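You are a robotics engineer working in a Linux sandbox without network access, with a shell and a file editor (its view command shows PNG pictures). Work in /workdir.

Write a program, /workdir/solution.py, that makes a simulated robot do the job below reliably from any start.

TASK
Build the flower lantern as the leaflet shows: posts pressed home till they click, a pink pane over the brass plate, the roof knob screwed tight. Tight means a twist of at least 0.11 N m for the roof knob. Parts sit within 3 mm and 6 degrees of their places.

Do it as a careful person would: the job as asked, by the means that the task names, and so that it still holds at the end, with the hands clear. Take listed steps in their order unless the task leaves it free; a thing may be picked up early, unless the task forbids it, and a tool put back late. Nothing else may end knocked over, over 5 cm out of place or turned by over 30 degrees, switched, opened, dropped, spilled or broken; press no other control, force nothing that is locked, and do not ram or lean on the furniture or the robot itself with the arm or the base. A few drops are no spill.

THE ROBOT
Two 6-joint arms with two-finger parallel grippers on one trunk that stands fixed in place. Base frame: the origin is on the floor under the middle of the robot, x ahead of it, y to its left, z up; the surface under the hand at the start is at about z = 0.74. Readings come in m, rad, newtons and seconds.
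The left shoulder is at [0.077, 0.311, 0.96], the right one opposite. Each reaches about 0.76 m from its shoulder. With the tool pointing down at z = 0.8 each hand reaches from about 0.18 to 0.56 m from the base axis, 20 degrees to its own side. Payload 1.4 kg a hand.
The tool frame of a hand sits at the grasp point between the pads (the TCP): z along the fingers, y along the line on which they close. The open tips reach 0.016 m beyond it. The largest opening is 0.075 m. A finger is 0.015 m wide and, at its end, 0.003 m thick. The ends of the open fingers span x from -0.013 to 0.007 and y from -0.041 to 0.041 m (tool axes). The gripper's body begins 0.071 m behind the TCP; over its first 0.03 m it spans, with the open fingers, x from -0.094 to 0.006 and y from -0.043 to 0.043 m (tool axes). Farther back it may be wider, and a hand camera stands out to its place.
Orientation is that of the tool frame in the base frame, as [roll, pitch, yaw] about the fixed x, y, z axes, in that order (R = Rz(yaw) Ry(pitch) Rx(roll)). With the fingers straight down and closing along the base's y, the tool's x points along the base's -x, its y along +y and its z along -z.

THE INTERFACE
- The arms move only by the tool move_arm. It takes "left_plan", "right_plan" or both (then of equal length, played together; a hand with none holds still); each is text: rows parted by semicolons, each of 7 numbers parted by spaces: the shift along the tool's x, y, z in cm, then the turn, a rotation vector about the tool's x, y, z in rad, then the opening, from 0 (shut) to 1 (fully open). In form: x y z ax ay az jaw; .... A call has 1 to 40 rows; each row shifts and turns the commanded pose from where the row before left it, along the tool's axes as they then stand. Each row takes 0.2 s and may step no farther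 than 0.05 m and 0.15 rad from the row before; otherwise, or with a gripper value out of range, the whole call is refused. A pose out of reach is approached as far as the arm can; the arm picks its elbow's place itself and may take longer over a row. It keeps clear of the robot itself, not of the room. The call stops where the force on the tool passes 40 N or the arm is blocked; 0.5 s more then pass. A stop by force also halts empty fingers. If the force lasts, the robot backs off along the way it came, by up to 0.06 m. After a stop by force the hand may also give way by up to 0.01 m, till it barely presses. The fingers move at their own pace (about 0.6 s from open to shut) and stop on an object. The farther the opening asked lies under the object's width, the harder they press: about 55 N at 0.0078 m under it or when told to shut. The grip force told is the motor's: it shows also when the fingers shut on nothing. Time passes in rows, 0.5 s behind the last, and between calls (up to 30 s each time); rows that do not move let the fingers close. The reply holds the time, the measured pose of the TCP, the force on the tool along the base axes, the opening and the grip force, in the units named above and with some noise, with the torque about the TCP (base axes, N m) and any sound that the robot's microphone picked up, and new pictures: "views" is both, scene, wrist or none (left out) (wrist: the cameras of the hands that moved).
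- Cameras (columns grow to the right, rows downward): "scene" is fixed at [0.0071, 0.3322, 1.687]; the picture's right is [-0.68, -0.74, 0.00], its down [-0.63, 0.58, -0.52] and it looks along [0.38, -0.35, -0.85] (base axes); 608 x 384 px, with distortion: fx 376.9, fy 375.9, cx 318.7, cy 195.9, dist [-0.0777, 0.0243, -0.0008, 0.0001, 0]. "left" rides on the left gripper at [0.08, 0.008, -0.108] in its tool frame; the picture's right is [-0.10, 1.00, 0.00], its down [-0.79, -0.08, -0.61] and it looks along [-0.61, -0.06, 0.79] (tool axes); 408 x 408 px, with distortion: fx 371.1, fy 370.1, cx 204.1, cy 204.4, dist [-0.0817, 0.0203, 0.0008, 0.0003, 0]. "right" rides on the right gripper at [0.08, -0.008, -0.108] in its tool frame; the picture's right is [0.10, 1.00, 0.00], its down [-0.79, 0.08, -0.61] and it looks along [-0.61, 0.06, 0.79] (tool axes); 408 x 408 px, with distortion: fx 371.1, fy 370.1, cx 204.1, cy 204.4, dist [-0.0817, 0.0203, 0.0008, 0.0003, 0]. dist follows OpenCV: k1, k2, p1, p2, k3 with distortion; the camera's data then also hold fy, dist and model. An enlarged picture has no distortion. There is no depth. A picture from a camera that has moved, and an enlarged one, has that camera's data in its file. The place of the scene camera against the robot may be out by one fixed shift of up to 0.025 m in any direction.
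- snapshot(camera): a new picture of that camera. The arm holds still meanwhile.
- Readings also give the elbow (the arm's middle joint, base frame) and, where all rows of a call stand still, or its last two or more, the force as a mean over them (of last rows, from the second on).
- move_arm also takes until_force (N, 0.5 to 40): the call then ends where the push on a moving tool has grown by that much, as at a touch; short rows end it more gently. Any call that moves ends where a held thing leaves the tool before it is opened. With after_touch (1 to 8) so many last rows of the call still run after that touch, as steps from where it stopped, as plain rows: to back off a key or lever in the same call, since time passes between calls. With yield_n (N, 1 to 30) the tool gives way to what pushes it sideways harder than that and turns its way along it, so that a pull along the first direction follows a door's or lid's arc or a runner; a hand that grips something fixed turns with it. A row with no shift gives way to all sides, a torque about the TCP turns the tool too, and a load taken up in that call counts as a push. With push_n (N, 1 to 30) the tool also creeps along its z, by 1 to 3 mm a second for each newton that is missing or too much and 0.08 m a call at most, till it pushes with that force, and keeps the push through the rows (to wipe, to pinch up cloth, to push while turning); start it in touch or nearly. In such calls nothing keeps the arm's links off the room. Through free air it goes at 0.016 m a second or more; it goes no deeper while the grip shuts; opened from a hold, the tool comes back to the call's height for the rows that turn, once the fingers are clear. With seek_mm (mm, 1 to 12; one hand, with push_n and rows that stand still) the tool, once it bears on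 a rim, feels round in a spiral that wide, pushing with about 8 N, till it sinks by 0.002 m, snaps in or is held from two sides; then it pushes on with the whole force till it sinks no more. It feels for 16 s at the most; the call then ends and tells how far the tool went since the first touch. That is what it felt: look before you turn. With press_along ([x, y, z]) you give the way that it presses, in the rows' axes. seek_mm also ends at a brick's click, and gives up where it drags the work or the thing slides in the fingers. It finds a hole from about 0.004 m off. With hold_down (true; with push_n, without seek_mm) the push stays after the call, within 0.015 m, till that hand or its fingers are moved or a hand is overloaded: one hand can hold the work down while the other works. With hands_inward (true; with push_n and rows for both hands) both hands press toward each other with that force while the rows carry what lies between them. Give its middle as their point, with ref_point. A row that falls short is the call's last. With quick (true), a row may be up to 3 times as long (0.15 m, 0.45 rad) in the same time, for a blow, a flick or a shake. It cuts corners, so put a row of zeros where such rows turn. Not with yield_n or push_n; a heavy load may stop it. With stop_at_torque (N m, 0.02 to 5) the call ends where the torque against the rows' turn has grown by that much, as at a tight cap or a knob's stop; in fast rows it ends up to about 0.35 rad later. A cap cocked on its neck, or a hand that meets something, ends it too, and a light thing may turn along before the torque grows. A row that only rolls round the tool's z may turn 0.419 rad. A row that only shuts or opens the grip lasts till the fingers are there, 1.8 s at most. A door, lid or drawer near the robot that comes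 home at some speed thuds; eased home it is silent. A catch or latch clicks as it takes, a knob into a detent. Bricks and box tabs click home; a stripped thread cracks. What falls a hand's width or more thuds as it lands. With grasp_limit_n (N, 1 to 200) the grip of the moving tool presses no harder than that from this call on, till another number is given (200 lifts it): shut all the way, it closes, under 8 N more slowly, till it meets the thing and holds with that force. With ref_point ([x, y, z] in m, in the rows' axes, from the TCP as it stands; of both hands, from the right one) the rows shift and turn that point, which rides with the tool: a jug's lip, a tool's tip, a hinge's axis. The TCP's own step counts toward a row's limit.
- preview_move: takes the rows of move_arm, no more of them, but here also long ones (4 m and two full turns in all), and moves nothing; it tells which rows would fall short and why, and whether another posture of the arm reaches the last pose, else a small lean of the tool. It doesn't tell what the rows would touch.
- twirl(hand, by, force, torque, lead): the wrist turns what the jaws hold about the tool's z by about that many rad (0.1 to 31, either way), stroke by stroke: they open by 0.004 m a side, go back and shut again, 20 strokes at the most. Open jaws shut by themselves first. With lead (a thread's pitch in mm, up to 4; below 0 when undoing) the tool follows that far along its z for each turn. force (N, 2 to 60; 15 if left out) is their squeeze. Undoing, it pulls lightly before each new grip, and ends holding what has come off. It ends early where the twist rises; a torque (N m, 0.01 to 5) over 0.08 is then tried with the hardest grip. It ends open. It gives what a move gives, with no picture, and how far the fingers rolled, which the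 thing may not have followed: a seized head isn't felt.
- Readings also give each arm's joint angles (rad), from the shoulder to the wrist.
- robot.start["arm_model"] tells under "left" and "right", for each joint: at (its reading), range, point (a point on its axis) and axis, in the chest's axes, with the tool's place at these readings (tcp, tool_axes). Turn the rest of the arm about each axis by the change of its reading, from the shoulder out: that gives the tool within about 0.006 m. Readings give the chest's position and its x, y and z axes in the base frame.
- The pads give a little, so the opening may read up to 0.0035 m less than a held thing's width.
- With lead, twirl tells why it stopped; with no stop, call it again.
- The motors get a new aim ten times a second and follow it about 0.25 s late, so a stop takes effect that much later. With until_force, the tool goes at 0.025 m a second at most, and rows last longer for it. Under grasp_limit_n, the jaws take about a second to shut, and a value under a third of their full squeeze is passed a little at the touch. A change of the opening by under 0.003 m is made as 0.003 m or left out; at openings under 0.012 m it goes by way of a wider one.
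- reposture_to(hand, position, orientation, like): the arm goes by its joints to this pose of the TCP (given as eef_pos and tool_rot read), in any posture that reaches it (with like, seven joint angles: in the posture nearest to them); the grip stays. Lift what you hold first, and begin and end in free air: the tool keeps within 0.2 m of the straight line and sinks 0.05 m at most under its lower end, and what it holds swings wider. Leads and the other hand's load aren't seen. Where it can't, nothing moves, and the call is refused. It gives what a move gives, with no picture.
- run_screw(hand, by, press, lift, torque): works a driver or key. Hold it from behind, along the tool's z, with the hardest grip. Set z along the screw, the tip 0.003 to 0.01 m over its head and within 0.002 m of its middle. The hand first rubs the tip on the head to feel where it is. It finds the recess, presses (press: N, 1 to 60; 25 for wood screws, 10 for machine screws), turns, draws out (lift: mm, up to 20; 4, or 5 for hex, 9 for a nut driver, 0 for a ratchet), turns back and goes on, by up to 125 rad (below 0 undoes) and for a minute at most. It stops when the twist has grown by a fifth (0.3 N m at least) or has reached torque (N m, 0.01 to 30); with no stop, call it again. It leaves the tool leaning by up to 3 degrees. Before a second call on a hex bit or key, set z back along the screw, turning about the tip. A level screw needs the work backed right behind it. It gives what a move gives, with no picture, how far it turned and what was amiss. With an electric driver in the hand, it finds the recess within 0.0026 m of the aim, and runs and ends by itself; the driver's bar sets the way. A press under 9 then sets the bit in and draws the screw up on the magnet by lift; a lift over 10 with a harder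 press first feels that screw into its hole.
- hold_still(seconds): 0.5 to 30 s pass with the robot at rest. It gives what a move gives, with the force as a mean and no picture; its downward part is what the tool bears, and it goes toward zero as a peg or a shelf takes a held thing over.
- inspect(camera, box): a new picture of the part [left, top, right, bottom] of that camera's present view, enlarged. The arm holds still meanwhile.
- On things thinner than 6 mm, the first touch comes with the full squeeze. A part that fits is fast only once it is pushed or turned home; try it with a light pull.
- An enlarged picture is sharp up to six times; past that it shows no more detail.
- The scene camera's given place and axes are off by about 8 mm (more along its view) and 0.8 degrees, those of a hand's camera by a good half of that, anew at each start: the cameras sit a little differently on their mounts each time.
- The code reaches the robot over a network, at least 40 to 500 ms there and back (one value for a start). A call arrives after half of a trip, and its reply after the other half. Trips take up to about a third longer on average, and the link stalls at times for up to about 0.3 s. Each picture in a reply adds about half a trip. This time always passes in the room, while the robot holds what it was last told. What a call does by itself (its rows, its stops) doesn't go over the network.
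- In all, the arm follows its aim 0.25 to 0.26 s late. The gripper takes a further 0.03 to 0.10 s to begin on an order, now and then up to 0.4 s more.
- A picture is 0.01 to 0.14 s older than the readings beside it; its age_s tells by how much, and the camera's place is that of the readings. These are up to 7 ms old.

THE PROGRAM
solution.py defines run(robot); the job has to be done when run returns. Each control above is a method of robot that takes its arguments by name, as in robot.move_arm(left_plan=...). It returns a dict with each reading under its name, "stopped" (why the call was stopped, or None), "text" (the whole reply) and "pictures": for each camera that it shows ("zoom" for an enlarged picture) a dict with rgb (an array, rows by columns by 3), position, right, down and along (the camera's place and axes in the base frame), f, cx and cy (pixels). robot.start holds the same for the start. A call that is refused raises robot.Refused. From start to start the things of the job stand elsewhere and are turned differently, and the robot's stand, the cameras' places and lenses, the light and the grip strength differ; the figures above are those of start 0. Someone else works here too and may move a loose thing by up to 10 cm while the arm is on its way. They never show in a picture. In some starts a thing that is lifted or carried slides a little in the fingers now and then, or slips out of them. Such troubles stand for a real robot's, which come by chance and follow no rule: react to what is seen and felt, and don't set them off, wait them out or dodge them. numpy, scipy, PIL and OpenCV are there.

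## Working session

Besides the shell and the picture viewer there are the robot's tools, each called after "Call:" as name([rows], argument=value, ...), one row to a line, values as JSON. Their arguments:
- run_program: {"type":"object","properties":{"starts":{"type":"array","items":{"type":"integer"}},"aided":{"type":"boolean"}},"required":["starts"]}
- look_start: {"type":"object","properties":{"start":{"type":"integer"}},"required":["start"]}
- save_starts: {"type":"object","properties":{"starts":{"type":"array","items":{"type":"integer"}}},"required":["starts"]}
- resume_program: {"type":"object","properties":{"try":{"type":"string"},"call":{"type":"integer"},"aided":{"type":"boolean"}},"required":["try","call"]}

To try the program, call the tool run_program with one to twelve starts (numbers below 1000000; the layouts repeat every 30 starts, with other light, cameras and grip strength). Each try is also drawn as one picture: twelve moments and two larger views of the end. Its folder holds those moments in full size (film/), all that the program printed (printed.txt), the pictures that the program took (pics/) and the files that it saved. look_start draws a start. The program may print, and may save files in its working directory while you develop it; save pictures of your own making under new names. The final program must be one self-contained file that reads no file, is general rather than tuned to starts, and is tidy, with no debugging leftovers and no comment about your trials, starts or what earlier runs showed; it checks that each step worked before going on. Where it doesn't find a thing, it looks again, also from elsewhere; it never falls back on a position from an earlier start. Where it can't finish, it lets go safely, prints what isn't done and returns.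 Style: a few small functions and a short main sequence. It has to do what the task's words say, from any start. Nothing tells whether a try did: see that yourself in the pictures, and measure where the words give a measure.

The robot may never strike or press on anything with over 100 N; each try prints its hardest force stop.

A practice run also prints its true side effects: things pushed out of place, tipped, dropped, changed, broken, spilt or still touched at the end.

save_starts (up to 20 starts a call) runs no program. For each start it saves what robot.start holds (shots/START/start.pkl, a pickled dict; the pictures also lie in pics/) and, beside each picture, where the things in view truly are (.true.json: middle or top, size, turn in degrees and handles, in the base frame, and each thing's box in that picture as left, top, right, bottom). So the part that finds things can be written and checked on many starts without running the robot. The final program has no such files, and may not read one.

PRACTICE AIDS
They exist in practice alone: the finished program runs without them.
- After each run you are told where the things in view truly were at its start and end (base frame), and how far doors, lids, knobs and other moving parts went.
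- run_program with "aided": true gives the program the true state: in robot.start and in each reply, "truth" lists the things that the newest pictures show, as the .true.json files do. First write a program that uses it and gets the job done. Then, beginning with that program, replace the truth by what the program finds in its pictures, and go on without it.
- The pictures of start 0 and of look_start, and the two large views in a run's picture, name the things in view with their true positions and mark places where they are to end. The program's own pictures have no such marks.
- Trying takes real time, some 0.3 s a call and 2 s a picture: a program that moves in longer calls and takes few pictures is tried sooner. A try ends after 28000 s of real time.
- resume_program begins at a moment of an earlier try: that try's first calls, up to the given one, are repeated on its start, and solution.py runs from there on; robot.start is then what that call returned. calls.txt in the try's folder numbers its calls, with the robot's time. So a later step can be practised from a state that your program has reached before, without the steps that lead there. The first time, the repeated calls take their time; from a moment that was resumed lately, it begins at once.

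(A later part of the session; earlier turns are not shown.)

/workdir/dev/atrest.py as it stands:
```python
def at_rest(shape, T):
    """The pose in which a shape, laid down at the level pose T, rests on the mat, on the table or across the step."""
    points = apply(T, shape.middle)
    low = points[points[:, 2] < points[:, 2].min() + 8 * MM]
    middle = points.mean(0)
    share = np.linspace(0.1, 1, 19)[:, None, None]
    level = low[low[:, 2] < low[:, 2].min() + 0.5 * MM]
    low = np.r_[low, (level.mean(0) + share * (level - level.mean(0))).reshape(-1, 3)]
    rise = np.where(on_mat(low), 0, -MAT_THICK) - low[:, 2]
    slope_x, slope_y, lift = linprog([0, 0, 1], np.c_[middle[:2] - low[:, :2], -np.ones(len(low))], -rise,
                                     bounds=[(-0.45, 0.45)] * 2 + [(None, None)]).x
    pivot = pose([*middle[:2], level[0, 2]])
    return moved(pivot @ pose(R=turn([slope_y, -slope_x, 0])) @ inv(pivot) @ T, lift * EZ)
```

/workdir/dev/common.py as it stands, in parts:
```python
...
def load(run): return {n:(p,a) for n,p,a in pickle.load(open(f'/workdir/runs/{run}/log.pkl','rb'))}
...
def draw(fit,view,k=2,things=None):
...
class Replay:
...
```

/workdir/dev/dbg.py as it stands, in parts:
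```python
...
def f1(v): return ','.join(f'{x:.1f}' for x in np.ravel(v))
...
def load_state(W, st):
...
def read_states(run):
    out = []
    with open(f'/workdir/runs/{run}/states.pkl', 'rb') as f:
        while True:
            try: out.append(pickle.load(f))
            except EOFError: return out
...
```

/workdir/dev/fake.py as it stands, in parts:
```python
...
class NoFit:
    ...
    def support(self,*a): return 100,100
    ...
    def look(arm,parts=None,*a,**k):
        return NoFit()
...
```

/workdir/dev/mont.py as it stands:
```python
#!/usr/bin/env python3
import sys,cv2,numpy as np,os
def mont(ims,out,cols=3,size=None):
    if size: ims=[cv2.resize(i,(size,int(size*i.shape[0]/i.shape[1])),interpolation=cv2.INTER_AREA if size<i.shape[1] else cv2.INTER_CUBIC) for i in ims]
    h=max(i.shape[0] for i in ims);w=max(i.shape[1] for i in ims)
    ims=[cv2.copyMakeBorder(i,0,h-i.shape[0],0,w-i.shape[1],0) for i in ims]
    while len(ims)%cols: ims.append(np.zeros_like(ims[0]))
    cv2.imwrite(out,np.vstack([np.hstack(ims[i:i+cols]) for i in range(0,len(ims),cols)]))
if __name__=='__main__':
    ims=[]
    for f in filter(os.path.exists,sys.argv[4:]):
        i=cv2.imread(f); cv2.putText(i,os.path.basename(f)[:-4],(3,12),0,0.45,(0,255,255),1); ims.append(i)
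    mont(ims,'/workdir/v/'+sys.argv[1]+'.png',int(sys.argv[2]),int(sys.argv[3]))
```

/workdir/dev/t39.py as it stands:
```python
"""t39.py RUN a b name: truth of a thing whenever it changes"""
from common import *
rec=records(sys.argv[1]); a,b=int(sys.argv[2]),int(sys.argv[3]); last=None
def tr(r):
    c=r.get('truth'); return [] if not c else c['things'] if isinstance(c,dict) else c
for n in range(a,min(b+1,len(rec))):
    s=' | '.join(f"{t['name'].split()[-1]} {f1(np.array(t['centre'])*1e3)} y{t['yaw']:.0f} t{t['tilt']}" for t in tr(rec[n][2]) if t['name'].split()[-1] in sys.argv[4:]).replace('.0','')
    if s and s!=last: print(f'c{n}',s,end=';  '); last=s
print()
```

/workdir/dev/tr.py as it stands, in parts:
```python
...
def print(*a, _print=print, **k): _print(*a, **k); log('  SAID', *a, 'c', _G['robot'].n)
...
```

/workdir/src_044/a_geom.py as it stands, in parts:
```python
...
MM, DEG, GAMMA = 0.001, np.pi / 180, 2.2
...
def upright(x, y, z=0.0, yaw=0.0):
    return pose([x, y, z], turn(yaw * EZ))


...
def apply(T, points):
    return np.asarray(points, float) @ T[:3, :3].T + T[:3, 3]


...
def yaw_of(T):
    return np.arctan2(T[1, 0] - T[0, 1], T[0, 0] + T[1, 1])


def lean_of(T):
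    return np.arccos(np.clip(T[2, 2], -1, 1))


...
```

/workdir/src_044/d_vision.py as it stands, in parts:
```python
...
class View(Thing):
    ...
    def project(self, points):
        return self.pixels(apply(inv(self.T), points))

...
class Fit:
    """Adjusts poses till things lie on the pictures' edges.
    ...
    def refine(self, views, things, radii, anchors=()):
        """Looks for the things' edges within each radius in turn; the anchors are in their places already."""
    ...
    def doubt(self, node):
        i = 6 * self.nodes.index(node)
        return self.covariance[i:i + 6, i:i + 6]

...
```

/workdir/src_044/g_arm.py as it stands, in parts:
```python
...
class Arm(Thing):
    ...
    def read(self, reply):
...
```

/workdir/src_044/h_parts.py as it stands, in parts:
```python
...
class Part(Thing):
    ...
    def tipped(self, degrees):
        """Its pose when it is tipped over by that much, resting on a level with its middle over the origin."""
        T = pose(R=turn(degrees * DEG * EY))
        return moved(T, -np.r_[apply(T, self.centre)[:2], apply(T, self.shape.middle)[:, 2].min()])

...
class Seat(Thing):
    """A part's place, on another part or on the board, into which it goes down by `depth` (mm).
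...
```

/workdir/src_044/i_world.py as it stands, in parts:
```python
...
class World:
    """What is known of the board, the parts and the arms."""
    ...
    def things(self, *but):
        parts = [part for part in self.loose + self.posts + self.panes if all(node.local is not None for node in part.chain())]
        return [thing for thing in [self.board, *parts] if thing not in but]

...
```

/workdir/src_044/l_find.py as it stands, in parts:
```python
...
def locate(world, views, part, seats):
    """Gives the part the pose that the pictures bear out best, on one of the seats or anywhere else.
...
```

```bash
cd /workdir/dev && python3 - <<'E'
import pickle,glob,collections
o=[r for f in glob.glob('/tmp/t53_*.pkl') for r in pickle.load(open(f,'rb'))]
D=collections.defaultdict(list)
for r in o:
    if r[3]=='candle' and r[2]=='release': D[r[0][9:]].append(f'{r[6]}/{r[7]}'+(f'{r[8]:+.2f}'.replace('0.','.') if r[0].endswith(('78','64')) else ''))
for k,v in D.items(): print(k,*v)
E
./sm 044_start64 | tail -32; ./sm 044_start91 | tail -22
```

```text
78 32/45-.15 4/45-.14 6/46-.01 15/30-.14 11/34-.13 7/25-.15 10/28-.15 11/30-.15 7/45-.15 16/47-.15 2/45-.02 1/28-.10 11/41-.15 0/0+.00
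82 1/1 35/44 34/39 39/46 26/31 37/46 30/38 30/31 30/35 33/42 28/42 30/42 23/30 0/0 0/0 0/0
88 0/0 31/45 31/41 36/46 24/24 25/35 26/33 34/39 28/32 21/35 30/45 34/45 29/47 23/39 12/17 0/0 0/0
91 0/0 33/45 34/41 34/43 30/30 25/35 28/35 28/31 23/35 32/45 34/47 31/47 22/39 8/22 0/0 0/0
64 0/0+.00 0/0+.00 30/42-.14 40/42-.14 38/47+.04 29/29-.15 37/43-.15 30/37+.12 27/27-.05 27/29+.12 25/28-.05 32/43-.14 34/45-.15 36/45+.03 24/35+.08 0/0+.00 0/0+.00 0/0+.00 0/0+.00 0/0+.00
96 0/0 25/44 40/46 37/46 23/24 28/37 28/36 35/38 30/33 25/34 35/45 31/44 32/45 27/40 14/19 0/0 0/0
67 0/0 35/45 36/43 34/40 36/43 38/47 27/35 28/31 32/34 31/34 36/46 33/47 34/46 25/37 16/20 0/0
68 33/45 0/0 0/0 31/43 30/40 28/30 33/38 23/25 30/33 29/32 33/45 34/47 32/47 27/44 0/0 0/0
71 0/0 33/45 37/46 41/47 39/45 42/47 28/35 28/31 29/32 29/37 32/45 29/45 32/45 25/36 13/19 0/0 0/0
104 0/0 28/45 38/45 37/47 25/25 32/40 29/36 33/37 31/34 25/40 32/43 30/45 27/45 22/35 15/19 0/0 0/0
85 0/0 32/44 39/44 36/47 27/29 35/43 26/34 23/24 30/32 25/28 38/45 34/45 34/41 0/0 0/0 0/0
90 0/0 34/45 37/41 38/43 30/31 28/35 28/36 25/29 26/27 37/45 35/47 36/42 25/37 0/0 0/0 0/0
  located roof lead .44 1.14 14 -163.1,-274.9,31.1 lean .1 yaw -9.2
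  located frame lead .66 1.38 14 -143.0,334.1,5.3 lean .4 yaw -42.4
  located candle lead .60 .46 14 9.8,356.0,22.0 lean .7 yaw 0
  located cup lead .78 .30 14 -136.0,71.1,9.7 lean 1.1 yaw 0
  located knob lead .74 .26 14 -211.4,-126.1,6.3 lean 1.9 yaw 0
#cup c37 [r0] cup;[l30.0] cand;
#setting c88 [r10.0][r10.0][r20.0] base;
#posts c139 [l40.0] post;[r15.0](snap)[l20.0] post;[r15.0](snap)[l30.0] post;[r15.0](snap)[l10.0] post;[r15.0](snap)
#panes c334 [r10.0] pane;[r10.0] pane;[r10.0] pane;[r10.0] pane;
#frame c491 [l20.0] fram;[r10.0] roof;
#knob c555 [l*30.0][r0]
  SAID Trying again, as the knob is not where it was. c 576
  FIND ['knob'] c 576
  located knob lead .58 .16 3 -157.0,-28.0,14.5 lean 1.8 yaw 0
#knob c585 [l*50.0]
    c597 {'push_n': 5} stopped in row 5 (left hand): the held thing left the tool
  SAID Trying again, as the knob slipped out of the fingers. c 597
  FIND ['knob'] c 597
  located knob lead .46 .02 3 -46.9,-19.4,13.0 lean .9 yaw 0
#knob c605 [r*-20.0][l*40.0]
  SAID Trying again, as the knob was not caught. c 617
  FIND ['knob'] c 617
  located knob lead .61 .06 3 -39.5,-12.5,13.1 lean 2.4 yaw 0
#knob c626 [l*40.0]
  SAID Trying again, as the knob is not where it was put. c 642
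  FIND ['knob'] c 642
  located knob lead .51 .10 3 -143.0,54.5,14.0 lean 90.4 yaw 136.7
#knob c650 [r*50.0][r0]
    c775 {'stop_at_torque': .14} stopped in row 18 (right hand): the torque grew by the amount asked
    c782 {'stop_at_torque': .21} stopped in row 7 (right hand): the torque grew by the amount asked
  SAID The lantern is built. c 786
END c 788 cpu 205 real 2142

#finding c0 
  located base lead .77 1.47 14 .1,0,11.7 lean .1 yaw 0
  located roof lead .37 1.07 14 -125.0,-240.9,31.1 lean .1 yaw 6.5
  located frame lead .80 1.50 14 -132.0,198.9,5.3 lean .3 yaw 20.7
  located candle lead .96 .56 14 -165.1,-115.8,22.2 lean .3 yaw 0
  located cup lead .48 .19 14 114.6,27.3,6.4 lean 16.0 yaw 0
  located knob lead .87 .38 14 -180.1,8.1,13.7 lean .8 yaw 0
#cup c37 [r50.0]
  SAID Trying again, as the base is not where it was. c 46
  FIND ['base'] c 46
  located base lead .80 1.50 3 -.1,0,11.9 lean .1 yaw -.1
#cup c53 [r54.4] cup;[r10.0] cand;
#setting c93 [l10.0][r10.0] base;
#posts c126 [r40.0] post;[r15.0](snap)[l20.0] post;[r15.0](snap)[l20.0](snap) post;[l10.0] post;[r15.0](snap)
#panes c322 [r10.0] pane;[r10.0] pane;[r10.0] pane;[r10.0] pane;
#frame c489 [r10.0] fram;[r10.0] roof;
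#knob c531 [l*0][r0]
    c663 {'stop_at_torque': .14} stopped in row 16 (right hand): the torque grew by the amount asked
    c671 {'stop_at_torque': .21} stopped in row 10 (right hand): the torque grew by the amount asked
  SAID The lantern is built. c 675
END c 677 cpu 223 real 2047
```

```bash
cd /workdir/dev && ./lg 044_start64 "#### knob c 555" 75 | grep -v look_from; python3 t39.py 044_start64 555 650 knob | cut -c1-2500;  ./lg 044_start64 "#### setting" 28 | grep -v look_from
```

```text
##### knob c 555 cpu 145 real 1396
  chose left REST tilt 30.0 -2.2,3.9,27.4 headings -60.0,-45.0
  n0557 pick l board 217/221  .3,1.0,-.5,-.1,0,0
  settled knob .55 0,-.3,0,-2.0,-.6,0
  n0562 pick l board 177/185  .4,.8,-.4,-.1,0,-.1
  picked True .0264 -1.0,0,-1.0,.1,-.1,.4
  n0566 watch l board 211/224  .1,.5,-.4,.1,0,0 | base 38/43 .1,.1,0,0,0,.1 | knob 20/39 0,0,0,0,0,0
  pushed 5 -.2,-1.4,.3,-.1,.3,0 -1.6,.6,-1.1
  pushed 5 -.2,-1.4,-.7,-.2,.2,0 -.1,.2,8.0
  sunk -.2,-1.4,-.7,-.2,.2,0 -.1,.2,8.0
  n0573 release l board 262/274  .1,-1.0,0,.1,0,.1 | base 49/69 .3,-.2,0,0,0,.3
  settled knob .64 .2,.9,.2,.3,-.2,0
  chose right  tilt 0 0,0,28.0 headings 44.9,119.8
  n0575 pick r board 152/164  -.7,-1.4,.1,.1,-.1,.1
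  settled knob .11 -1.6,9.3,0,.2,-.2,0
  SAID Trying again, as the knob is not where it was. c 576
  FIND ['knob'] c 576
  located knob lead .58 .16 3 on None -157.0,-28.0,14.5 lean 1.8 yaw 0
##### knob c 585 cpu 153 real 1445
  chose left REST tilt 50.0 0,6.9,25.6 headings -90.0,-45.0
  n0586 pick l board 83/86  .3,1.2,-.8,-.2,.1,-.1
  settled knob .34 -.3,4.6,-.2,-.1,.1,0
  n0591 pick l board 68/71  -.4,0,-.4,0,-.1,-.1
  picked True .0253 -1.3,0,-.1,-.1,-.3,-.2
  n0595 watch l board 166/214  0,.6,-.1,-.1,0,-.1 | base 44/47 -.2,.1,0,0,0,-.3 | knob 11/34 .1,0,-.1,0,0,0
    c597 move_arm {'push_n': 5} stopped in row 5 (left hand): the held thing left the tool; the commanded pose is now the measured one
  SAID Trying again, as the knob slipped out of the fingers. c 597
  FIND ['knob'] c 597
  located knob lead .46 .02 3 on None -46.9,-19.4,13.0 lean .9 yaw 0
##### knob c 605 cpu 166 real 1487
  chose right REST tilt -20.0 -1.5,2.7,27.4 headings 120.0,135.0
  n0607 pick r board 113/114  -.2,-1.0,-.1,.2,-.2,.2
  settled knob .57 2.2,5.7,0,0,-.1,0
  n0609 pick r board 110/110  -1.9,-.6,-.6,.2,-.2,-.2
  settled knob .68 -.3,-.7,.1,-2.6,-.2,0
  picked False .0439 3.8,-46.2,28.5,-143.6,82.4,-26.4
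  chose left REST tilt 40.0 0,5.8,26.8 headings -90.0,-45.0
  n0612 pick l board 254/281  .8,.9,-.7,-.2,0,-.2
  settled knob .39 .4,-2.9,-.2,0,0,0
  SAID Trying again, as the knob was not caught. c 617
  FIND ['knob'] c 617
  located knob lead .61 .06 3 on None -39.5,-12.5,13.1 lean 2.4 yaw 0
##### knob c 626 cpu 183 real 1551
  chose left REST tilt 40.0 0,5.8,26.8 headings -90.0,-45.0
  n0628 pick l board 250/279  .3,.5,-.6,-.2,0,-.1
  settled knob .43 -.8,4.4,0,-.1,0,0
  n0632 pick l board 171/193  .4,.5,-.5,-.1,-.1,-.1
  picked True .0264 -1.6,0,.4,-.2,-.3,0
  SHIFTED 0,0,-1.4,0,0,0
  n0636 watch l board 219/242  .7,.7,0,0,.1,0 | base 42/47 -.3,.4,0,0,0,0 | knob 13/38 0,0,.1,0,0,0
  pushed 5 .1,-4.5,-2.9,-.9,.1,0 -2.0,2.9,8.4
  sunk .1,-4.5,-2.9,-.9,.1,0 -2.0,2.9,8.4
  n0642 release l board 254/295  .2,-1.0,.1,.2,.1,.1 | base 60/70 -.1,-.1,0,0,0,-.2
  settled knob .32 .4,.7,2.5,1.0,-.1,0
  SAID Trying again, as the knob is not where it was put. c 642
  FIND ['knob'] c 642
  located knob lead .51 .10 3 on None -143.0,54.5,14.0 lean 90.4 yaw 136.7
##### knob c 650 cpu 197 real 1616
  chose right REST tilt 50.0 -6.9,0,25.6 headings 136.7,-15.0
  n0652 pick r board 164/165  -1.4,-.6,-.3,.2,-.2,.1
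  settled knob .87 0,.2,.5,1.5,-.2,0
  n0656 pick r board 99/100  .2,-.6,1.0,0,-.1,.1
  picked True .0264 2.7,0,1.4,.5,.9,.1
c555 knob 368,28,762 y-133 t0;  c564 knob 367,28,780 y-133 t0;  c565 knob 348,58,772 y-118 t2;  c566 knob 349,58,772 y-118 t2;  c567 knob 348,59,767 y-118 t2;  c568 knob 349,58,762 y-118 t2;  c569 knob 349,58,762 y-118 t1;  c571 knob 349,58,762 y-118 t0;  c575 knob 324,-28,762 y-140 t61;  c576 knob 327,-39,764 y152 t105;  c577 knob 336,-30,762 y-179 t64;  c591 knob 337,-32,762 y-174 t67;  c593 knob 335,-31,778 y-175 t67;  c594 knob 355,44,771 y-129 t65;  c596 knob 355,44,766 y-129 t65;  c597 knob 414,6,762 y148 t93;  c598 knob 446,-12,762 y-22 t93;  c617 knob 451,-11,763 y19 t99;  c618 knob 453,-13,762 y9 t93;  c632 knob 454,-13,762 y8 t93;  c634 knob 453,-13,778 y7 t93;  c635 knob 350,58,771 y48 t90;  c637 knob 353,55,771 y48 t91;  c638 knob 354,54,762 y24 t77;  c640 knob 350,55,762 y53 t93;  
##### setting the base near c 88 cpu 97 real 644
== aside roof c 88
  chose right  tilt 10.0 -1.6,0,61.0 headings -9.2,0
  n0090 pick r board 181/187  1.0,.2,-.3,-.2,.2,0
  settled roof .79 .2,-.1,-.3,0,-.1,0
  n0095 pick r board 106/107  .5,.2,-.4,-.1,.1,.1
  picked True .0269 .1,.1,-.7,.1,-.1,.1
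  n0099 watch r board 65/66  .1,.5,.2,-.1,0,.1 | base 0/0 0,0,0,0,0,0 | roof 105/148 0,0,0,0,0,0
  pushed 5 -.9,.2,-.3,-.1,.2,.1 -3.1,.7,6.9
  sunk -.9,.2,-.3,-.1,.2,.1 -3.1,.7,6.9
  n0105 release r board 142/144  .6,1.0,.6,-.2,.2,-.1 | base 0/0 0,0,0,0,0,0
  settled roof .76 -.8,.9,-.1,0,-.1,.1
== aside knob c 105
  chose right  tilt 10.0 -1.1,-1.1,27.0 headings 45.0,45.0
  n0106 pick r board 99/110  .4,-.3,-.3,.1,0,0
  settled knob .74 .1,-.4,0,0,-.4,0
  n0110 pick r board 53/62  .2,-.9,-.2,.1,0,.1
  picked True .0262 -.7,0,-1.2,.4,0,.1
  n0114 watch r board 115/123  .3,-.2,-.1,0,.1,0 | base 30/47 .1,.1,0,0,0,0 | knob 18/27 0,0,0,0,0,0
  pushed 5 -1.0,-1.4,-.2,-.4,.3,0 -3.1,-4.1,6.9
  sunk -1.0,-1.4,-.2,-.4,.3,0 -3.1,-4.1,6.9
  n0122 release r board 152/165  .8,-1.4,.6,.1,.2,.1 | base 32/49 .1,.2,0,0,0,0
  settled knob .58 1.2,-.9,-.7,.4,-.2,0
== base c 122 t 196.3
  chose right  tilt 20.0 -3.1,0,42.9 headings -.1,0
  n0123 pick r board 76/85  .2,-.3,-.2,.1,0,0
  settled base .85 -.3,.2,.2,-.2,.1,0
  n0128 pick r board 48/49  1.3,1.2,-.3,-.1,.1,-.3
```

```bash
cd /workdir/dev && cat t43.py; python3 mont.py a64 3 408 $(ls ../runs/044_start64/n05{77,78,79,80,81,82,83,84}a.jpg ../runs/044_start64/n0{598,599,600,601,602,603,604}a.jpg ../runs/044_start64/n06{18,19,20,21,22,23,24,25}a.jpg 2>/dev/null)
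```

```text
# locate on recorded surveys
from sv2 import *
import common, sv
_s=World.settle
def settle(self,views,part,g):
    s=_s(self,views,part,g); err=np.linalg.norm(apply(part.T,[0,0,part.shape.middle[:,2].max()/2])[:2]-at[:2])/MM
    a=sc.pop(0) if sc else 0
    out.append((a+s,f'{a:.2f}+{s:.2f}'+(f'*{err:.0f}/{lean_of(part.T)/DEG:.0f}' if err<25 else f'@{f1(apply(part.T,part.centre)/MM)}' if V else ''))); return s
V=len(sys.argv)==2
World.settle=settle
_l=common.likely_poses
def lp(*a):
    r=_l(*a); sc.extend(s for s,T in r); return r
common.likely_poses=lp
from lay import layout
def get(run):
    if run[:3]<'035':
        W,views,n,tr=sv.load_survey(run); return W,views[:14],tr
    W,R,views=survey_views(run,upto=37); W=World(R); tr=truth_at(R,37); off=np.r_[tr['base']['centre'][:2],.748]
    for t in tr.values(): t['at']=np.array(t['centre'])-off
    return W,views,tr
for run in sys.argv[1:]:
    W,views,tr=get(run); t0=time.time(); line=run[-3:]
    for part in (W.roof,W.frame,W.candle,W.cup,W.knob):
        if part.name not in tr: continue
        at=tr[part.name]['at']; out=[]; sc=[]; s,cl=locate(W,views,part,[]); out.sort(reverse=True)
        good=[o for a,o in out if '*' in o]; bad=[o for a,o in out if '*' not in o]
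        ok=np.linalg.norm(apply(part.T,[0,0,part.shape.middle[:,2].max()/2])[:2]-at[:2])<.01 and abs(lean_of(part.T)/DEG-(tr[part.name].get('tilt') or 0))<6
        if V or not ok or s<.3 or cl<.15: line+=f"\n   {'' if ok else 'WRONG '}{part.name} t{tr[part.name].get('tilt')} {s:.2f} {cl:.2f} {' '.join(good[:4])} | {' '.join(bad[:2])}".replace('0.','.')
        else: line+=f' {part.name[:3]} {s:.2f}/{cl:.2f}'
    print(line,f'{time.time()-t0:.0f}s',flush=True)
```

View /workdir/v/a64.png

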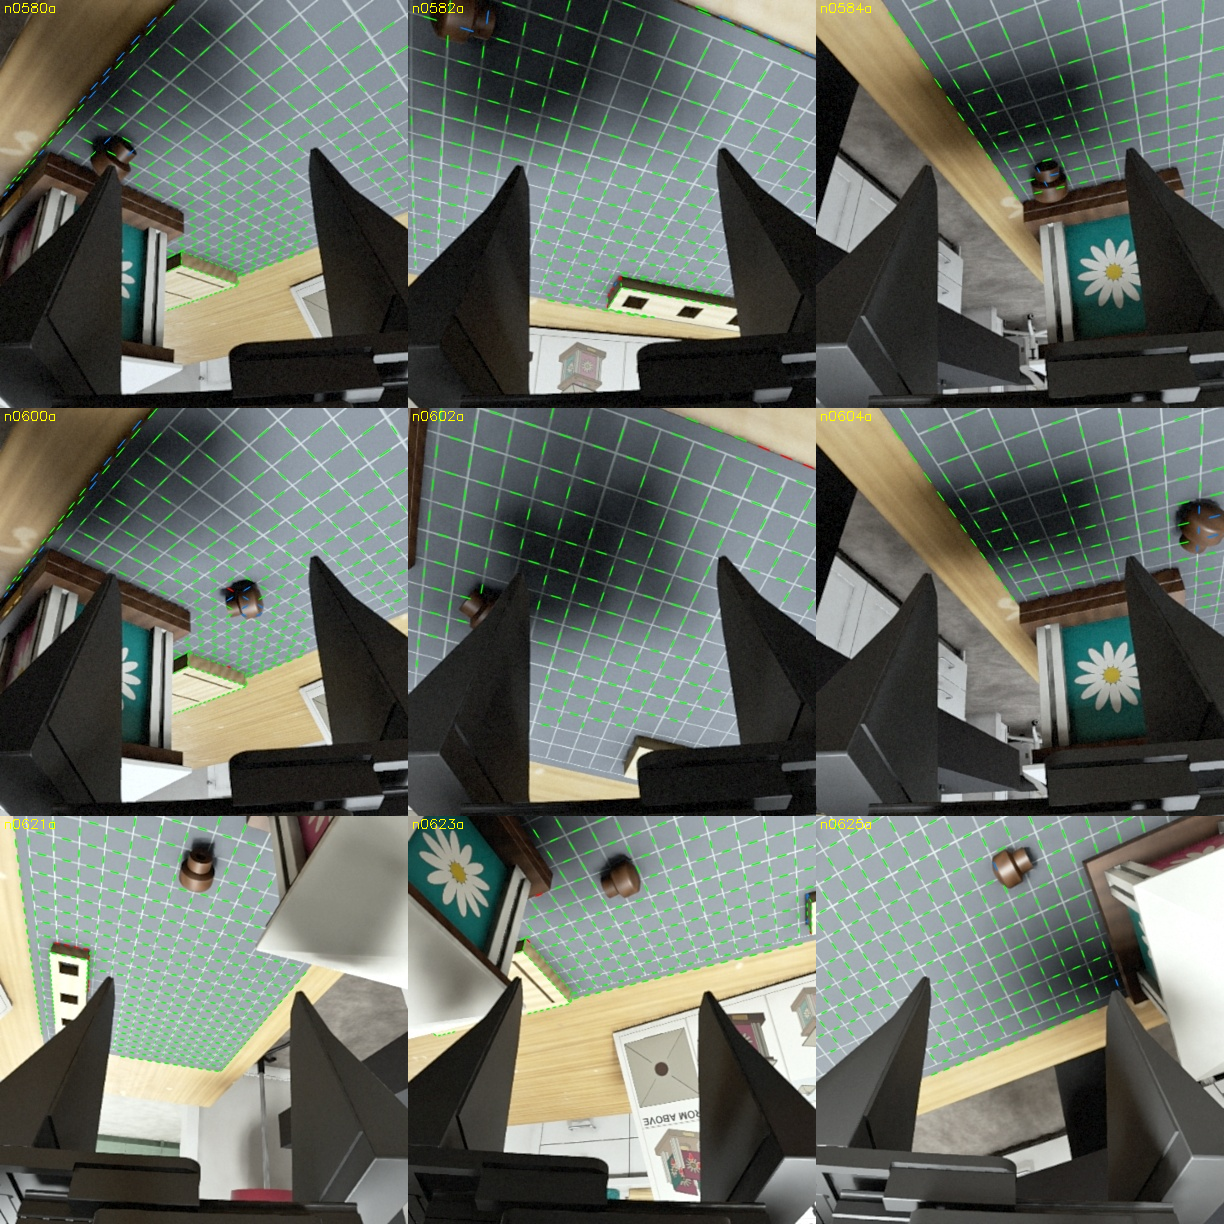

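```bash
cd /workdir/dev && cat > t54.py <<'E'
"""t54.py RUN CALL part [part]: replay a recover's search offline"""
from common import *
import common
run,call=sys.argv[1],int(sys.argv[2])
full=os.path.basename(glob.glob(f'/workdir/runs/{run}*')[0])
R=Replay(full); W=World(R); states=read_states(full); rec=R.rec
def tr(r):
    c=r.get('truth'); return [] if not c else c['things'] if isinstance(c,dict) else c
o=next(np.array(t['centre']) for r in rec for t in tr(r[2]) if t['name']=='lantern base'); o[2]=.748
upto=int(sys.argv[3]); views=[]
for n,tag,st in states:
    if tag=='look' and call<n<=upto and rec[n+1][0]=='snapshot':
        load_state(W,st)
        for a in W.arms: a.read([r[2] for r in rec[:n+1] if 'left_opening' in r[2]][-1])
        R.n=n; arm=W.arms[rec[n+1][1]['camera']=='right']
        v,=W.look(arm).views; v.local,v.holder=v.T,None; views.append(v)
load_state(W,[s for n,t,s in states if n<=call][-1])
_s=World.settle
def settle(self,views,part,g):
    s=_s(self,views,part,g); a=sc.pop(0) if sc else .5
    f=Fit({part:part.doubt(.01,.01,.01)},self.things()).refine(views,[part],[2.5])
    print(f'  {a:.2f}+{s:.2f}={a+s:.2f}',f1(apply(part.T,part.centre)/MM),'lean',f1(lean_of(part.T)/DEG),'yaw',f1(yaw_of(part.T)/DEG),f.support(part)); return s
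World.settle=settle
_l=common.likely_poses; sc=[]
def lp(*a):
    r=_l(*a); sc.extend(s for s,T in r); return r
common.likely_poses=lp
for name in sys.argv[4:]:
    part=getattr(W,name); part.found_again=True
    print(name,len(views),'truth',[(f1((np.array(t['centre'])-o)/MM),t['tilt'],t['yaw']) for t in tr(rec[upto][2]) if t['name'].endswith(name)])
    seats=[s for s in (Seat(part.local,part.holder),part.origin,part.seat) if s.local is not None]
    t0=time.time(); print(locate(W,views,part,seats),f1(apply(part.T,part.centre)/MM),'lean',f1(lean_of(part.T)/DEG),'yaw',f1(yaw_of(part.T)/DEG),part.holder and part.holder.name,round(time.time()-t0))
    f=Fit({part:part.doubt(.01,.01,.01)},W.things()).refine(views,[part],[2.5])
    ims=[]
    for v in views[:6]:
        im=draw(f,v,3); c=np.clip(v.project(apply(part.T,part.centre))*3,200,1024).astype(int); ims.append(im[c[1]-200:c[1]+200,c[0]-200:c[0]+200] if part.width<.04 and name!='roof' else cv2.resize(im,(400,400)))
    cv2.imwrite(f'/workdir/v/t54_{name}.png',np.hstack(ims))
E
python3 t54.py 044_start64 576 585 knob; python3 t54.py 044_start64 597 605 knob; python3 t54.py 044_start64 617 626 knob; python3 t54.py 044_start64 642 650 knob
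```

```text
knob 3 truth [('-157.0,-30.0,14.0', 64, -179.0)]
  0.50+0.28=0.78 -137.9,52.0,14.0 lean 0.6 yaw 14.9 (56, 120)
  0.50+0.00=0.50 -125.9,-131.5,203.7 lean 0.0 yaw -0.2 (0, 0)
  0.62+0.66=1.28 -157.0,-28.0,14.5 lean 1.8 yaw -0.0 (60, 109)
  0.21+0.58=0.79 -154.8,-38.7,13.4 lean 0.9 yaw -0.0 (35, 75)
  0.18+0.40=0.58 31.7,-111.2,13.3 lean 0.1 yaw 0.0 (19, 32)
  0.17+0.29=0.45 105.0,-36.7,14.0 lean 0.2 yaw 0.0 (13, 27)
  0.71+0.47=1.18 -157.5,-29.3,13.3 lean 89.2 yaw -91.8 (68, 136)
  0.67+0.48=1.15 -164.3,-39.9,13.0 lean 178.5 yaw 146.8 (48, 105)
(np.float64(0.5832616568975257), np.float64(0.17957348334316792)) -157.0,-28.0,14.5 lean 1.8 yaw -0.0 None 4
knob 3 truth [('-47.0,-12.0,14.0', 93, -22.0)]
  0.50+0.28=0.78 -137.5,53.2,13.3 lean 1.0 yaw 44.8 (40, 85)
  0.50+0.00=0.50 -126.0,-131.4,203.7 lean 0.0 yaw -0.5 (0, 0)
  0.59+0.57=1.17 -46.9,-19.3,13.0 lean 0.9 yaw -0.0 (42, 81)
  0.18+0.43=0.61 -29.1,-19.3,13.1 lean 1.0 yaw -0.0 (26, 61)
  0.17+0.44=0.61 1.8,-111.1,13.7 lean 0.5 yaw 0.0 (27, 45)
  0.14+0.49=0.63 60.2,-110.1,13.3 lean 0.4 yaw 0.0 (23, 33)
  0.68+0.55=1.23 -47.8,-12.5,14.2 lean 89.0 yaw 72.6 (57, 93)
  0.63+0.34=0.97 -48.0,-5.2,13.8 lean 89.2 yaw -150.0 (37, 93)
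  0.61+0.36=0.96 -47.4,-17.9,13.6 lean 89.9 yaw -67.1 (57, 122)
  0.44+0.33=0.77 -47.6,-4.8,13.4 lean 89.4 yaw -9.2 (39, 103)
  0.49+0.47=0.96 -54.2,-7.3,13.6 lean 177.3 yaw -70.4 (64, 125)
  0.21+0.48=0.69 -38.9,-17.0,13.0 lean 179.9 yaw -33.9 (40, 94)
  0.18+0.22=0.39 127.2,-64.6,5.9 lean 179.8 yaw 162.2 (11, 23)
  0.17+0.29=0.46 159.2,-89.2,6.0 lean 179.9 yaw 49.7 (12, 23)
(np.float64(0.47187320874896965), np.float64(0.022668695417485063)) -46.9,-19.3,13.0 lean 0.9 yaw -0.0 None 11
knob 3 truth [('-40.0,-13.0,14.0', 93, 9.0)]
  0.50+0.59=1.09 -39.5,-12.5,13.1 lean 2.4 yaw 0.0 (43, 84)
  0.50+0.00=0.50 -126.0,-131.4,203.7 lean 0.0 yaw -0.5 (0, 0)
  0.66+0.55=1.22 -39.5,-12.8,13.6 lean 0.8 yaw -0.0 (42, 99)
  0.16+0.33=0.50 171.1,52.4,6.6 lean 1.4 yaw -0.0 (23, 45)
  0.15+0.34=0.49 154.9,268.4,6.0 lean 0.1 yaw 0.0 (7, 12)
  0.15+0.26=0.41 -208.4,408.0,6.0 lean 0.1 yaw -0.0 (6, 14)
  0.72+0.53=1.25 -39.9,-11.8,12.4 lean 91.2 yaw -174.0 (68, 130)
  0.72+0.43=1.15 -40.1,-12.3,13.6 lean 89.4 yaw 80.3 (53, 120)
  0.68+0.41=1.08 -39.3,-7.3,12.9 lean 91.5 yaw -3.3 (54, 116)
  0.48+0.45=0.94 -38.9,-12.7,13.5 lean 89.7 yaw -92.7 (56, 123)
  0.64+0.45=1.08 -40.5,-8.3,13.4 lean 178.5 yaw -164.3 (65, 166)
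(np.float64(0.6130124576104021), np.float64(0.0615099587315604)) -39.5,-12.5,13.1 lean 2.4 yaw 0.0 None 9
knob 3 truth [('-143.0,55.0,14.0', 93, 53.0)]
  0.50+0.41=0.91 -143.5,54.9,13.9 lean 0.2 yaw 44.5 (37, 117)
  0.50+0.00=0.50 -126.4,-131.1,203.7 lean 0.0 yaw -0.7 (0, 0)
  0.57+0.46=1.03 -146.1,64.5,13.8 lean 0.3 yaw -0.0 (39, 117)
  0.17+0.42=0.58 11.9,-111.8,13.5 lean 0.2 yaw 0.0 (23, 36)
  0.15+0.40=0.55 -137.9,48.8,13.1 lean 0.1 yaw -0.0 (31, 90)
  0.15+0.42=0.58 31.8,-111.0,13.3 lean 0.0 yaw 0.0 (21, 32)
  0.63+0.57=1.20 -143.0,54.5,14.0 lean 90.4 yaw 136.7 (77, 127)
  0.57+0.28=0.85 -148.0,62.6,13.3 lean 91.2 yaw -9.3 (55, 148)
  0.56+0.31=0.87 -140.1,55.2,13.3 lean 89.6 yaw -123.2 (52, 146)
  0.52+0.33=0.85 -148.1,63.5,14.4 lean 88.3 yaw -68.8 (64, 152)
  0.53+0.49=1.02 -147.5,58.9,13.3 lean 179.5 yaw -120.2 (79, 168)
  0.20+0.15=0.35 139.4,-51.8,5.8 lean 179.8 yaw -44.4 (9, 22)
  0.18+0.19=0.37 123.9,-40.9,6.2 lean 179.8 yaw 158.3 (8, 18)
  0.17+0.14=0.31 155.9,-76.6,6.1 lean 179.9 yaw -157.8 (10, 26)
(np.float64(0.4970386866290937), np.float64(0.0815627972465729)) -143.0,54.5,14.0 lean 90.4 yaw 136.7 None 11
```

```bash
cd /workdir/dev && cat > t55.py <<'E'
exec(open('t54.py').read().split('_s=World.settle')[0])
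part=getattr(W,sys.argv[4]); t=[t for t in tr(rec[upto][2]) if t['name'].endswith(part.name)][0]; c=np.array(t['centre'])-o
print(t)
res=[]; part.holder=None
for tip in (0,64,90,180):
  for yaw in range(0,360,15) if tip in(64,90) else [0]:
    T=upright(*c[:2],0,yaw*DEG)@part.tipped(tip); part.local=T
    s=W.settle(views,part,[(T,part.doubt([3,3,1],3,8),r,0) for r in (4,9)])
    f=Fit({part:part.doubt(.01,.01,.01)},W.things()).refine(views,[part],[2.5])
    res.append((s,tip,yaw,f.support(part),part.local,f))
res.sort(key=lambda r:-r[0])
for r in res[:6]+[r for r in res if r[1] in(0,180)]: print(f'{r[0]:.2f}',r[1:4],f1(apply(r[4],part.centre)/MM),f1(lean_of(r[4])/DEG),f1(yaw_of(r[4])/DEG))
rows=[]
for r in (res[0],[r for r in res if r[1]==0][0]):
    part.local=r[4]; ims=[]
    for v in views[:3]:
        im=draw(r[5],v,5); c_=np.clip(v.project(apply(part.T,part.centre))*5,200,1840).astype(int); ims.append(im[c_[1]-200:c_[1]+200,c_[0]-200:c_[0]+200])
    rows.append(np.hstack(ims))
cv2.imwrite('/workdir/v/t55.png',np.vstack(rows))
E
python3 t55.py 044_start64 576 585 knob; python3 t55.py 044_start64 597 605 knob;  python3 t55.py 044_start64 617 626 knob
```

```text
{'name': 'roof knob', 'centre': [0.336, -0.03, 0.762], 'size': [0.028, 0.028, 0.028], 'yaw': -179.0, 'tilt': 64, 'foot_top_z': [0.739, 0.784]}
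0.79 (64, 255, (79, 115)) -157.6,-29.9,13.4 65.8 -99.6
0.79 (64, 270, (78, 113)) -157.6,-30.0,13.4 65.2 -96.0
0.68 (90, 75, (56, 97)) -157.7,-28.9,14.6 89.9 81.6
0.63 (0, 0, (55, 107)) -157.1,-28.3,14.4 0.8 0.0
0.62 (90, 105, (51, 98)) -157.2,-30.1,13.7 90.6 103.1
0.61 (64, 105, (43, 86)) -157.0,-30.6,13.1 65.2 106.3
0.63 (0, 0, (55, 107)) -157.1,-28.3,14.4 0.8 0.0
0.60 (180, 0, (61, 125)) -157.2,-29.3,13.9 178.0 62.5
{'name': 'roof knob', 'centre': [0.446, -0.012, 0.762], 'size': [0.028, 0.028, 0.028], 'yaw': -22.0, 'tilt': 93, 'foot_top_z': [0.742, 0.782]}
0.85 (90, 75, (71, 92)) -47.2,-13.0,13.7 91.2 65.7
0.84 (90, 60, (68, 91)) -47.2,-12.9,13.9 91.4 64.1
0.68 (90, 240, (57, 97)) -47.0,-12.6,14.2 89.6 -119.5
0.59 (90, 255, (49, 103)) -46.9,-12.7,13.4 91.1 -107.5
0.58 (64, 180, (42, 92)) -47.4,-10.9,14.7 63.2 176.9
0.55 (64, 210, (42, 92)) -46.7,-12.6,13.9 64.4 -149.3
0.48 (0, 0, (37, 104)) -48.1,-11.3,14.0 0.3 -0.0
0.46 (180, 0, (41, 116)) -48.3,-11.8,14.1 178.9 67.0
{'name': 'roof knob', 'centre': [0.453, -0.013, 0.762], 'size': [0.028, 0.028, 0.028], 'yaw': 9.0, 'tilt': 93, 'foot_top_z': [0.742, 0.782]}
0.85 (90, 90, (97, 131)) -39.8,-13.1,14.1 91.8 95.5
0.83 (90, 105, (88, 125)) -39.9,-12.9,14.1 90.2 96.4
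0.70 (90, 180, (77, 129)) -39.5,-11.9,14.0 89.3 -173.2
0.69 (90, 195, (68, 121)) -39.4,-12.0,13.6 90.7 -169.2
0.68 (64, 90, (75, 138)) -40.0,-12.6,14.2 65.0 92.2
0.68 (90, 270, (65, 123)) -39.5,-13.1,14.3 89.2 -88.3
0.52 (180, 0, (72, 171)) -39.7,-11.8,14.2 179.5 -46.3
0.52 (0, 0, (43, 106)) -39.5,-12.8,13.8 0.5 0.0
```

View /workdir/v/t55.png

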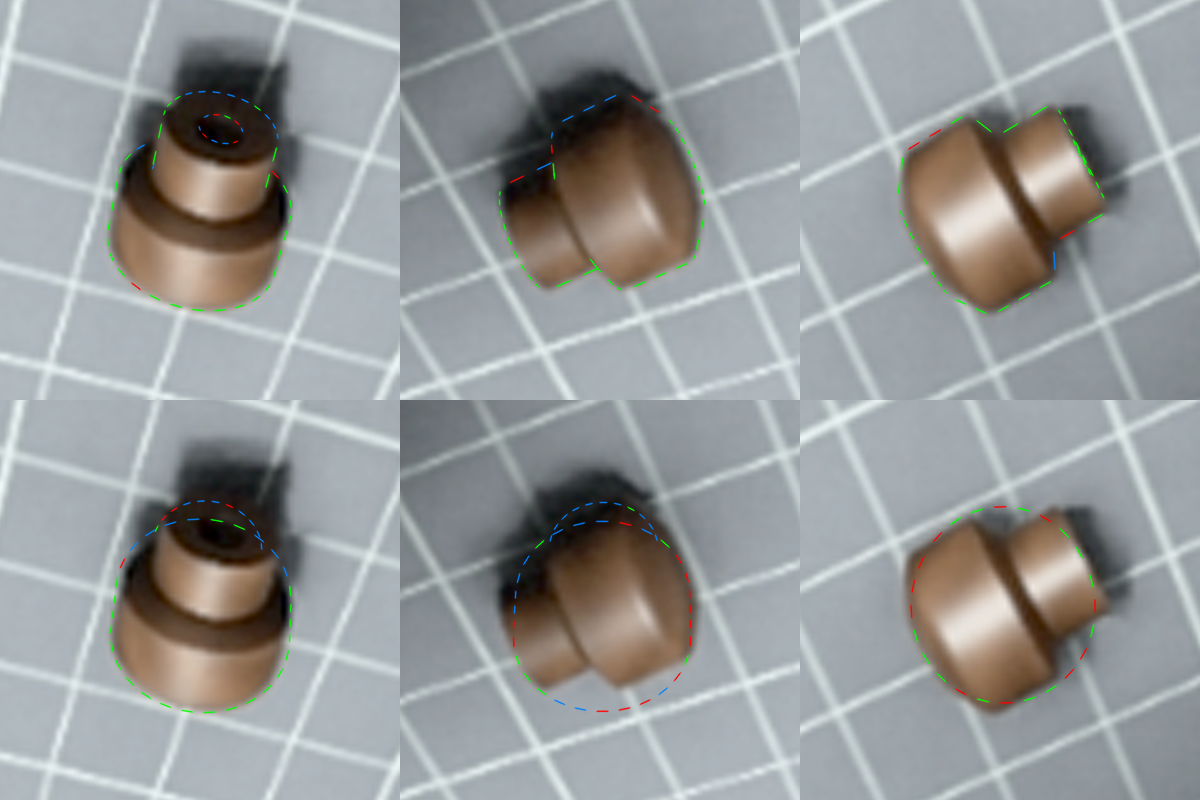

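```bash
cd /workdir/dev && ./around 044_start91 "base is not where" 8 2; echo; ./around 044_start88 "fell short" 12 8; echo; ./around 044_start68 "did not go into" 32 12 1
```

```text
== cup c 37 t 54.4
  chose right  tilt 50.0 -6.0,-3.4,23.6 headings 29.0,30.0
  n0038 pick r board 26/28  2.2,-.7,.3,.1,.2,-.1
  settled cup .64 .6,1.0,.6,.4,.2,.1
  n0042 pick r board 9/9 ADRIFT 0,0,0,0,0,0
  picked True .0429 -.7,0,-.9,-.2,-2.1,-.4
  SHIFTED -.8,-.4,-.2,-1.2,2.0,0
  n0046 watch r board 0/0 ADRIFT .8,.5,-.8,0,0,-.2 | base 41/156 .5,-.5,0,0,0,.5 | cup 42/65 0,0,0,0,0,0
  SAID Trying again, as the base is not where it was. c 46
  FIND ['base'] c 46
  located base lead .80 1.50 3 on None -.1,0,11.9 lean .1 yaw -.1

  showing pane .78
  showing pane .00
  showing pane .86
  showing pane .00
  showing base .95
  showing base .01
  showing base .00
  showing base .01
##### cup and candle c 43 cpu 128 real 685
== cup c 43 t 91.8
  chose left  tilt -10.0 .8,-1.4,25.0 headings -59.4,15.0
    c45 move_arm {} left hand out of reach, approached as far as the arm can: row 15 (row 15: the arm would meet the robot's body; short by .029 m and
  SAID Trying again, as the left arm fell short. c 45
##### cup and candle c 45 cpu 129 real 699
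== cup c 45 t 116.5
  chose left  tilt -10.0 1.1,-1.1,25.0 headings -44.3,15.0
  n0046 pick l board 88/96  .1,-.5,1.0,-.2,.1,.1
  settled cup .86 .3,0,.2,-.4,-.5,.1
  n0051 pick l board 45/50  .2,.3,.3,-.1,0,0
  picked True .0421 .5,-.2,.3,0,0,-.3
  n0055 watch l board 51/52  -.9,-1.0,-.3,.2,0,.1 | base 107/127 -.1,-.1,0,0,0,-.2 | cup 36/50 0,0,0,0,0,0

  pushed 5 .9,-1.9,6.8,-.5,-.6,-.4 1.0,.6,7.8
  n0150 watch l board 105/110  -.8,1.1,-.8,-.2,-.1,0 | base 20/27 .3,-.1,0,0,0,-.2 | post 40/49 0,0,0,0,0,0
  n0154 watch l board 129/134  .8,.4,-.1,-.1,.1,0 | base 40/50 -.2,0,0,0,0,.1 | post 46/69 0,.2,0,.1,0,0
  settled base .76 0,0,0,0,0,0
  n0160 watch l board 127/132  .7,-.1,.1,0,.1,0 | base 41/49 .1,.1,0,0,0,-.1 | post 47/69 .1,.2,.1,.2,-.1,0
  settled base .74 0,0,0,0,0,0
  aligned -.3,.2,11.8,.2,-.1,0 -3.4,4.1,-.9
  pushed 5 3.9,1.5,9.3,.4,-.8,-.2 -3.6,4.9,6.4
  n0163 watch l board 101/108  -1.2,.7,-.6,-.1,-.2,.1 | base 23/25 .2,-.3,0,0,0,0 | post 37/45 0,0,0,0,0,0
  n0172 watch l board 127/131  1.2,-.9,.5,.1,.2,-.1 | base 32/47 -.4,0,0,0,0,-.3 | post 54/72 .1,.2,0,.1,-.1,0
  settled base .66 0,0,0,0,0,0
  n0181 watch l board 124/128  .2,.2,-.1,-.1,.1,-.1 | base 35/45 .4,.3,0,0,0,.2 | post 55/72 .1,.1,.1,0,-.1,0
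  settled base .72 0,0,0,0,0,0
  aligned .2,-.4,12.9,-.1,.1,-.2 -5.0,4.7,-.3
  pushed 5 1.1,-2.2,8.1,-.4,-.3,-.5 -.2,1.5,8.4
  n0184 watch l board 106/111  -.3,1.2,-.8,-.2,0,0 | base 16/25 -.1,-.2,0,0,0,-.6 | post 40/47 0,0,0,0,0,0
  n0193 watch l board 126/129  1.2,0,-.1,0,.2,-.1 | base 40/50 -.1,0,0,0,0,.2 | post 46/70 0,.1,0,.1,0,0
  settled base .71 0,0,0,0,0,0
  n0202 watch l board 123/127  .4,-.6,.4,.1,.1,-.1 | base 39/44 .2,0,0,0,0,.4 | post 52/70 .1,.1,.1,0,-.1,0
  settled base .83 0,-.1,0,0,0,.1
  n0212 watch l board 127/129  0,-.6,.2,.1,0,.1 | base 39/46 -.1,.1,0,0,0,-.1 | post 54/70 0,-.1,-.1,-.1,0,0
  settled base .76 0,0,0,0,0,0
  aligned .7,-.1,12.9,-.1,-.1,.1 1.0,-1.0,.3
  pushed 5 4.5,.5,8.8,-.2,-1.1,-.3 -8.0,8.9,4.5
  n0215 watch l board 102/108  -1.0,1.1,-.7,-.2,-.1,0 | base 23/25 .1,-.2,0,0,0,0 | post 38/45 0,0,0,0,0,0
  n0226 watch l board 129/132  1.2,0,.4,0,.1,-.1 | base 39/50 0,0,0,0,0,.1 | post 47/70 .1,.3,0,.2,-.1,0
  settled base .73 0,0,0,0,0,0
  n0230 watch l board 131/132  .9,.6,-.2,-.1,.1,0 | base 37/46 0,.1,0,0,0,-.1 | post 50/70 .1,.1,0,.1,-.1,0
  settled base .76 0,0,0,0,0,0
  aligned -.6,.2,11.6,.2,0,.2 -.1,-.2,-1.5
  pushed 5 4.1,2.3,8.5,.4,-1.2,0 -2.4,2.6,5.8
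  n0233 watch l board 101/108  -1.5,.3,-.5,0,-.2,.1 | base 23/25 .2,.2,0,0,0,-.1 | post 37/45 0,-.1,0,-.1,0,0
  SAID Trying again, as the post did not go into its place. c 236
  FIND ['base', 'post'] c 236
  located base lead .47 1.36 3 on None -125.2,-101.4,11.8 lean .1 yaw -.3
== aside post c 243
  chose left  tilt 49.3 -5.8,-.2,70.4 headings .2,-.2
  n0246 watch l board 90/91  -.3,-.3,-.3,.1,-.1,0 | base 0/0 0,0,0,0,0,0 | post 57/66 0,-.2,0,-.1,0,-.1
  pushed 5 6.8,.5,-1.3,-.2,-2.0,-.3 -2.5,-.9,9.2
  sunk 6.8,.5,-1.3,-.2,-2.0,-.3 -2.5,-.9,9.2
  n0252 release l board 94/94  -.1,-.1,.1,0,0,0 | base 0/0 0,0,0,0,0,0
  settled post .87 -.8,.1,0,.2,2.0,0
  located post lead .65 1.01 3 on None -16.4,340.0,54.8 lean .3 yaw -.5
##### posts c 258 cpu 122 real 955
== post c 258 t 328.3
```

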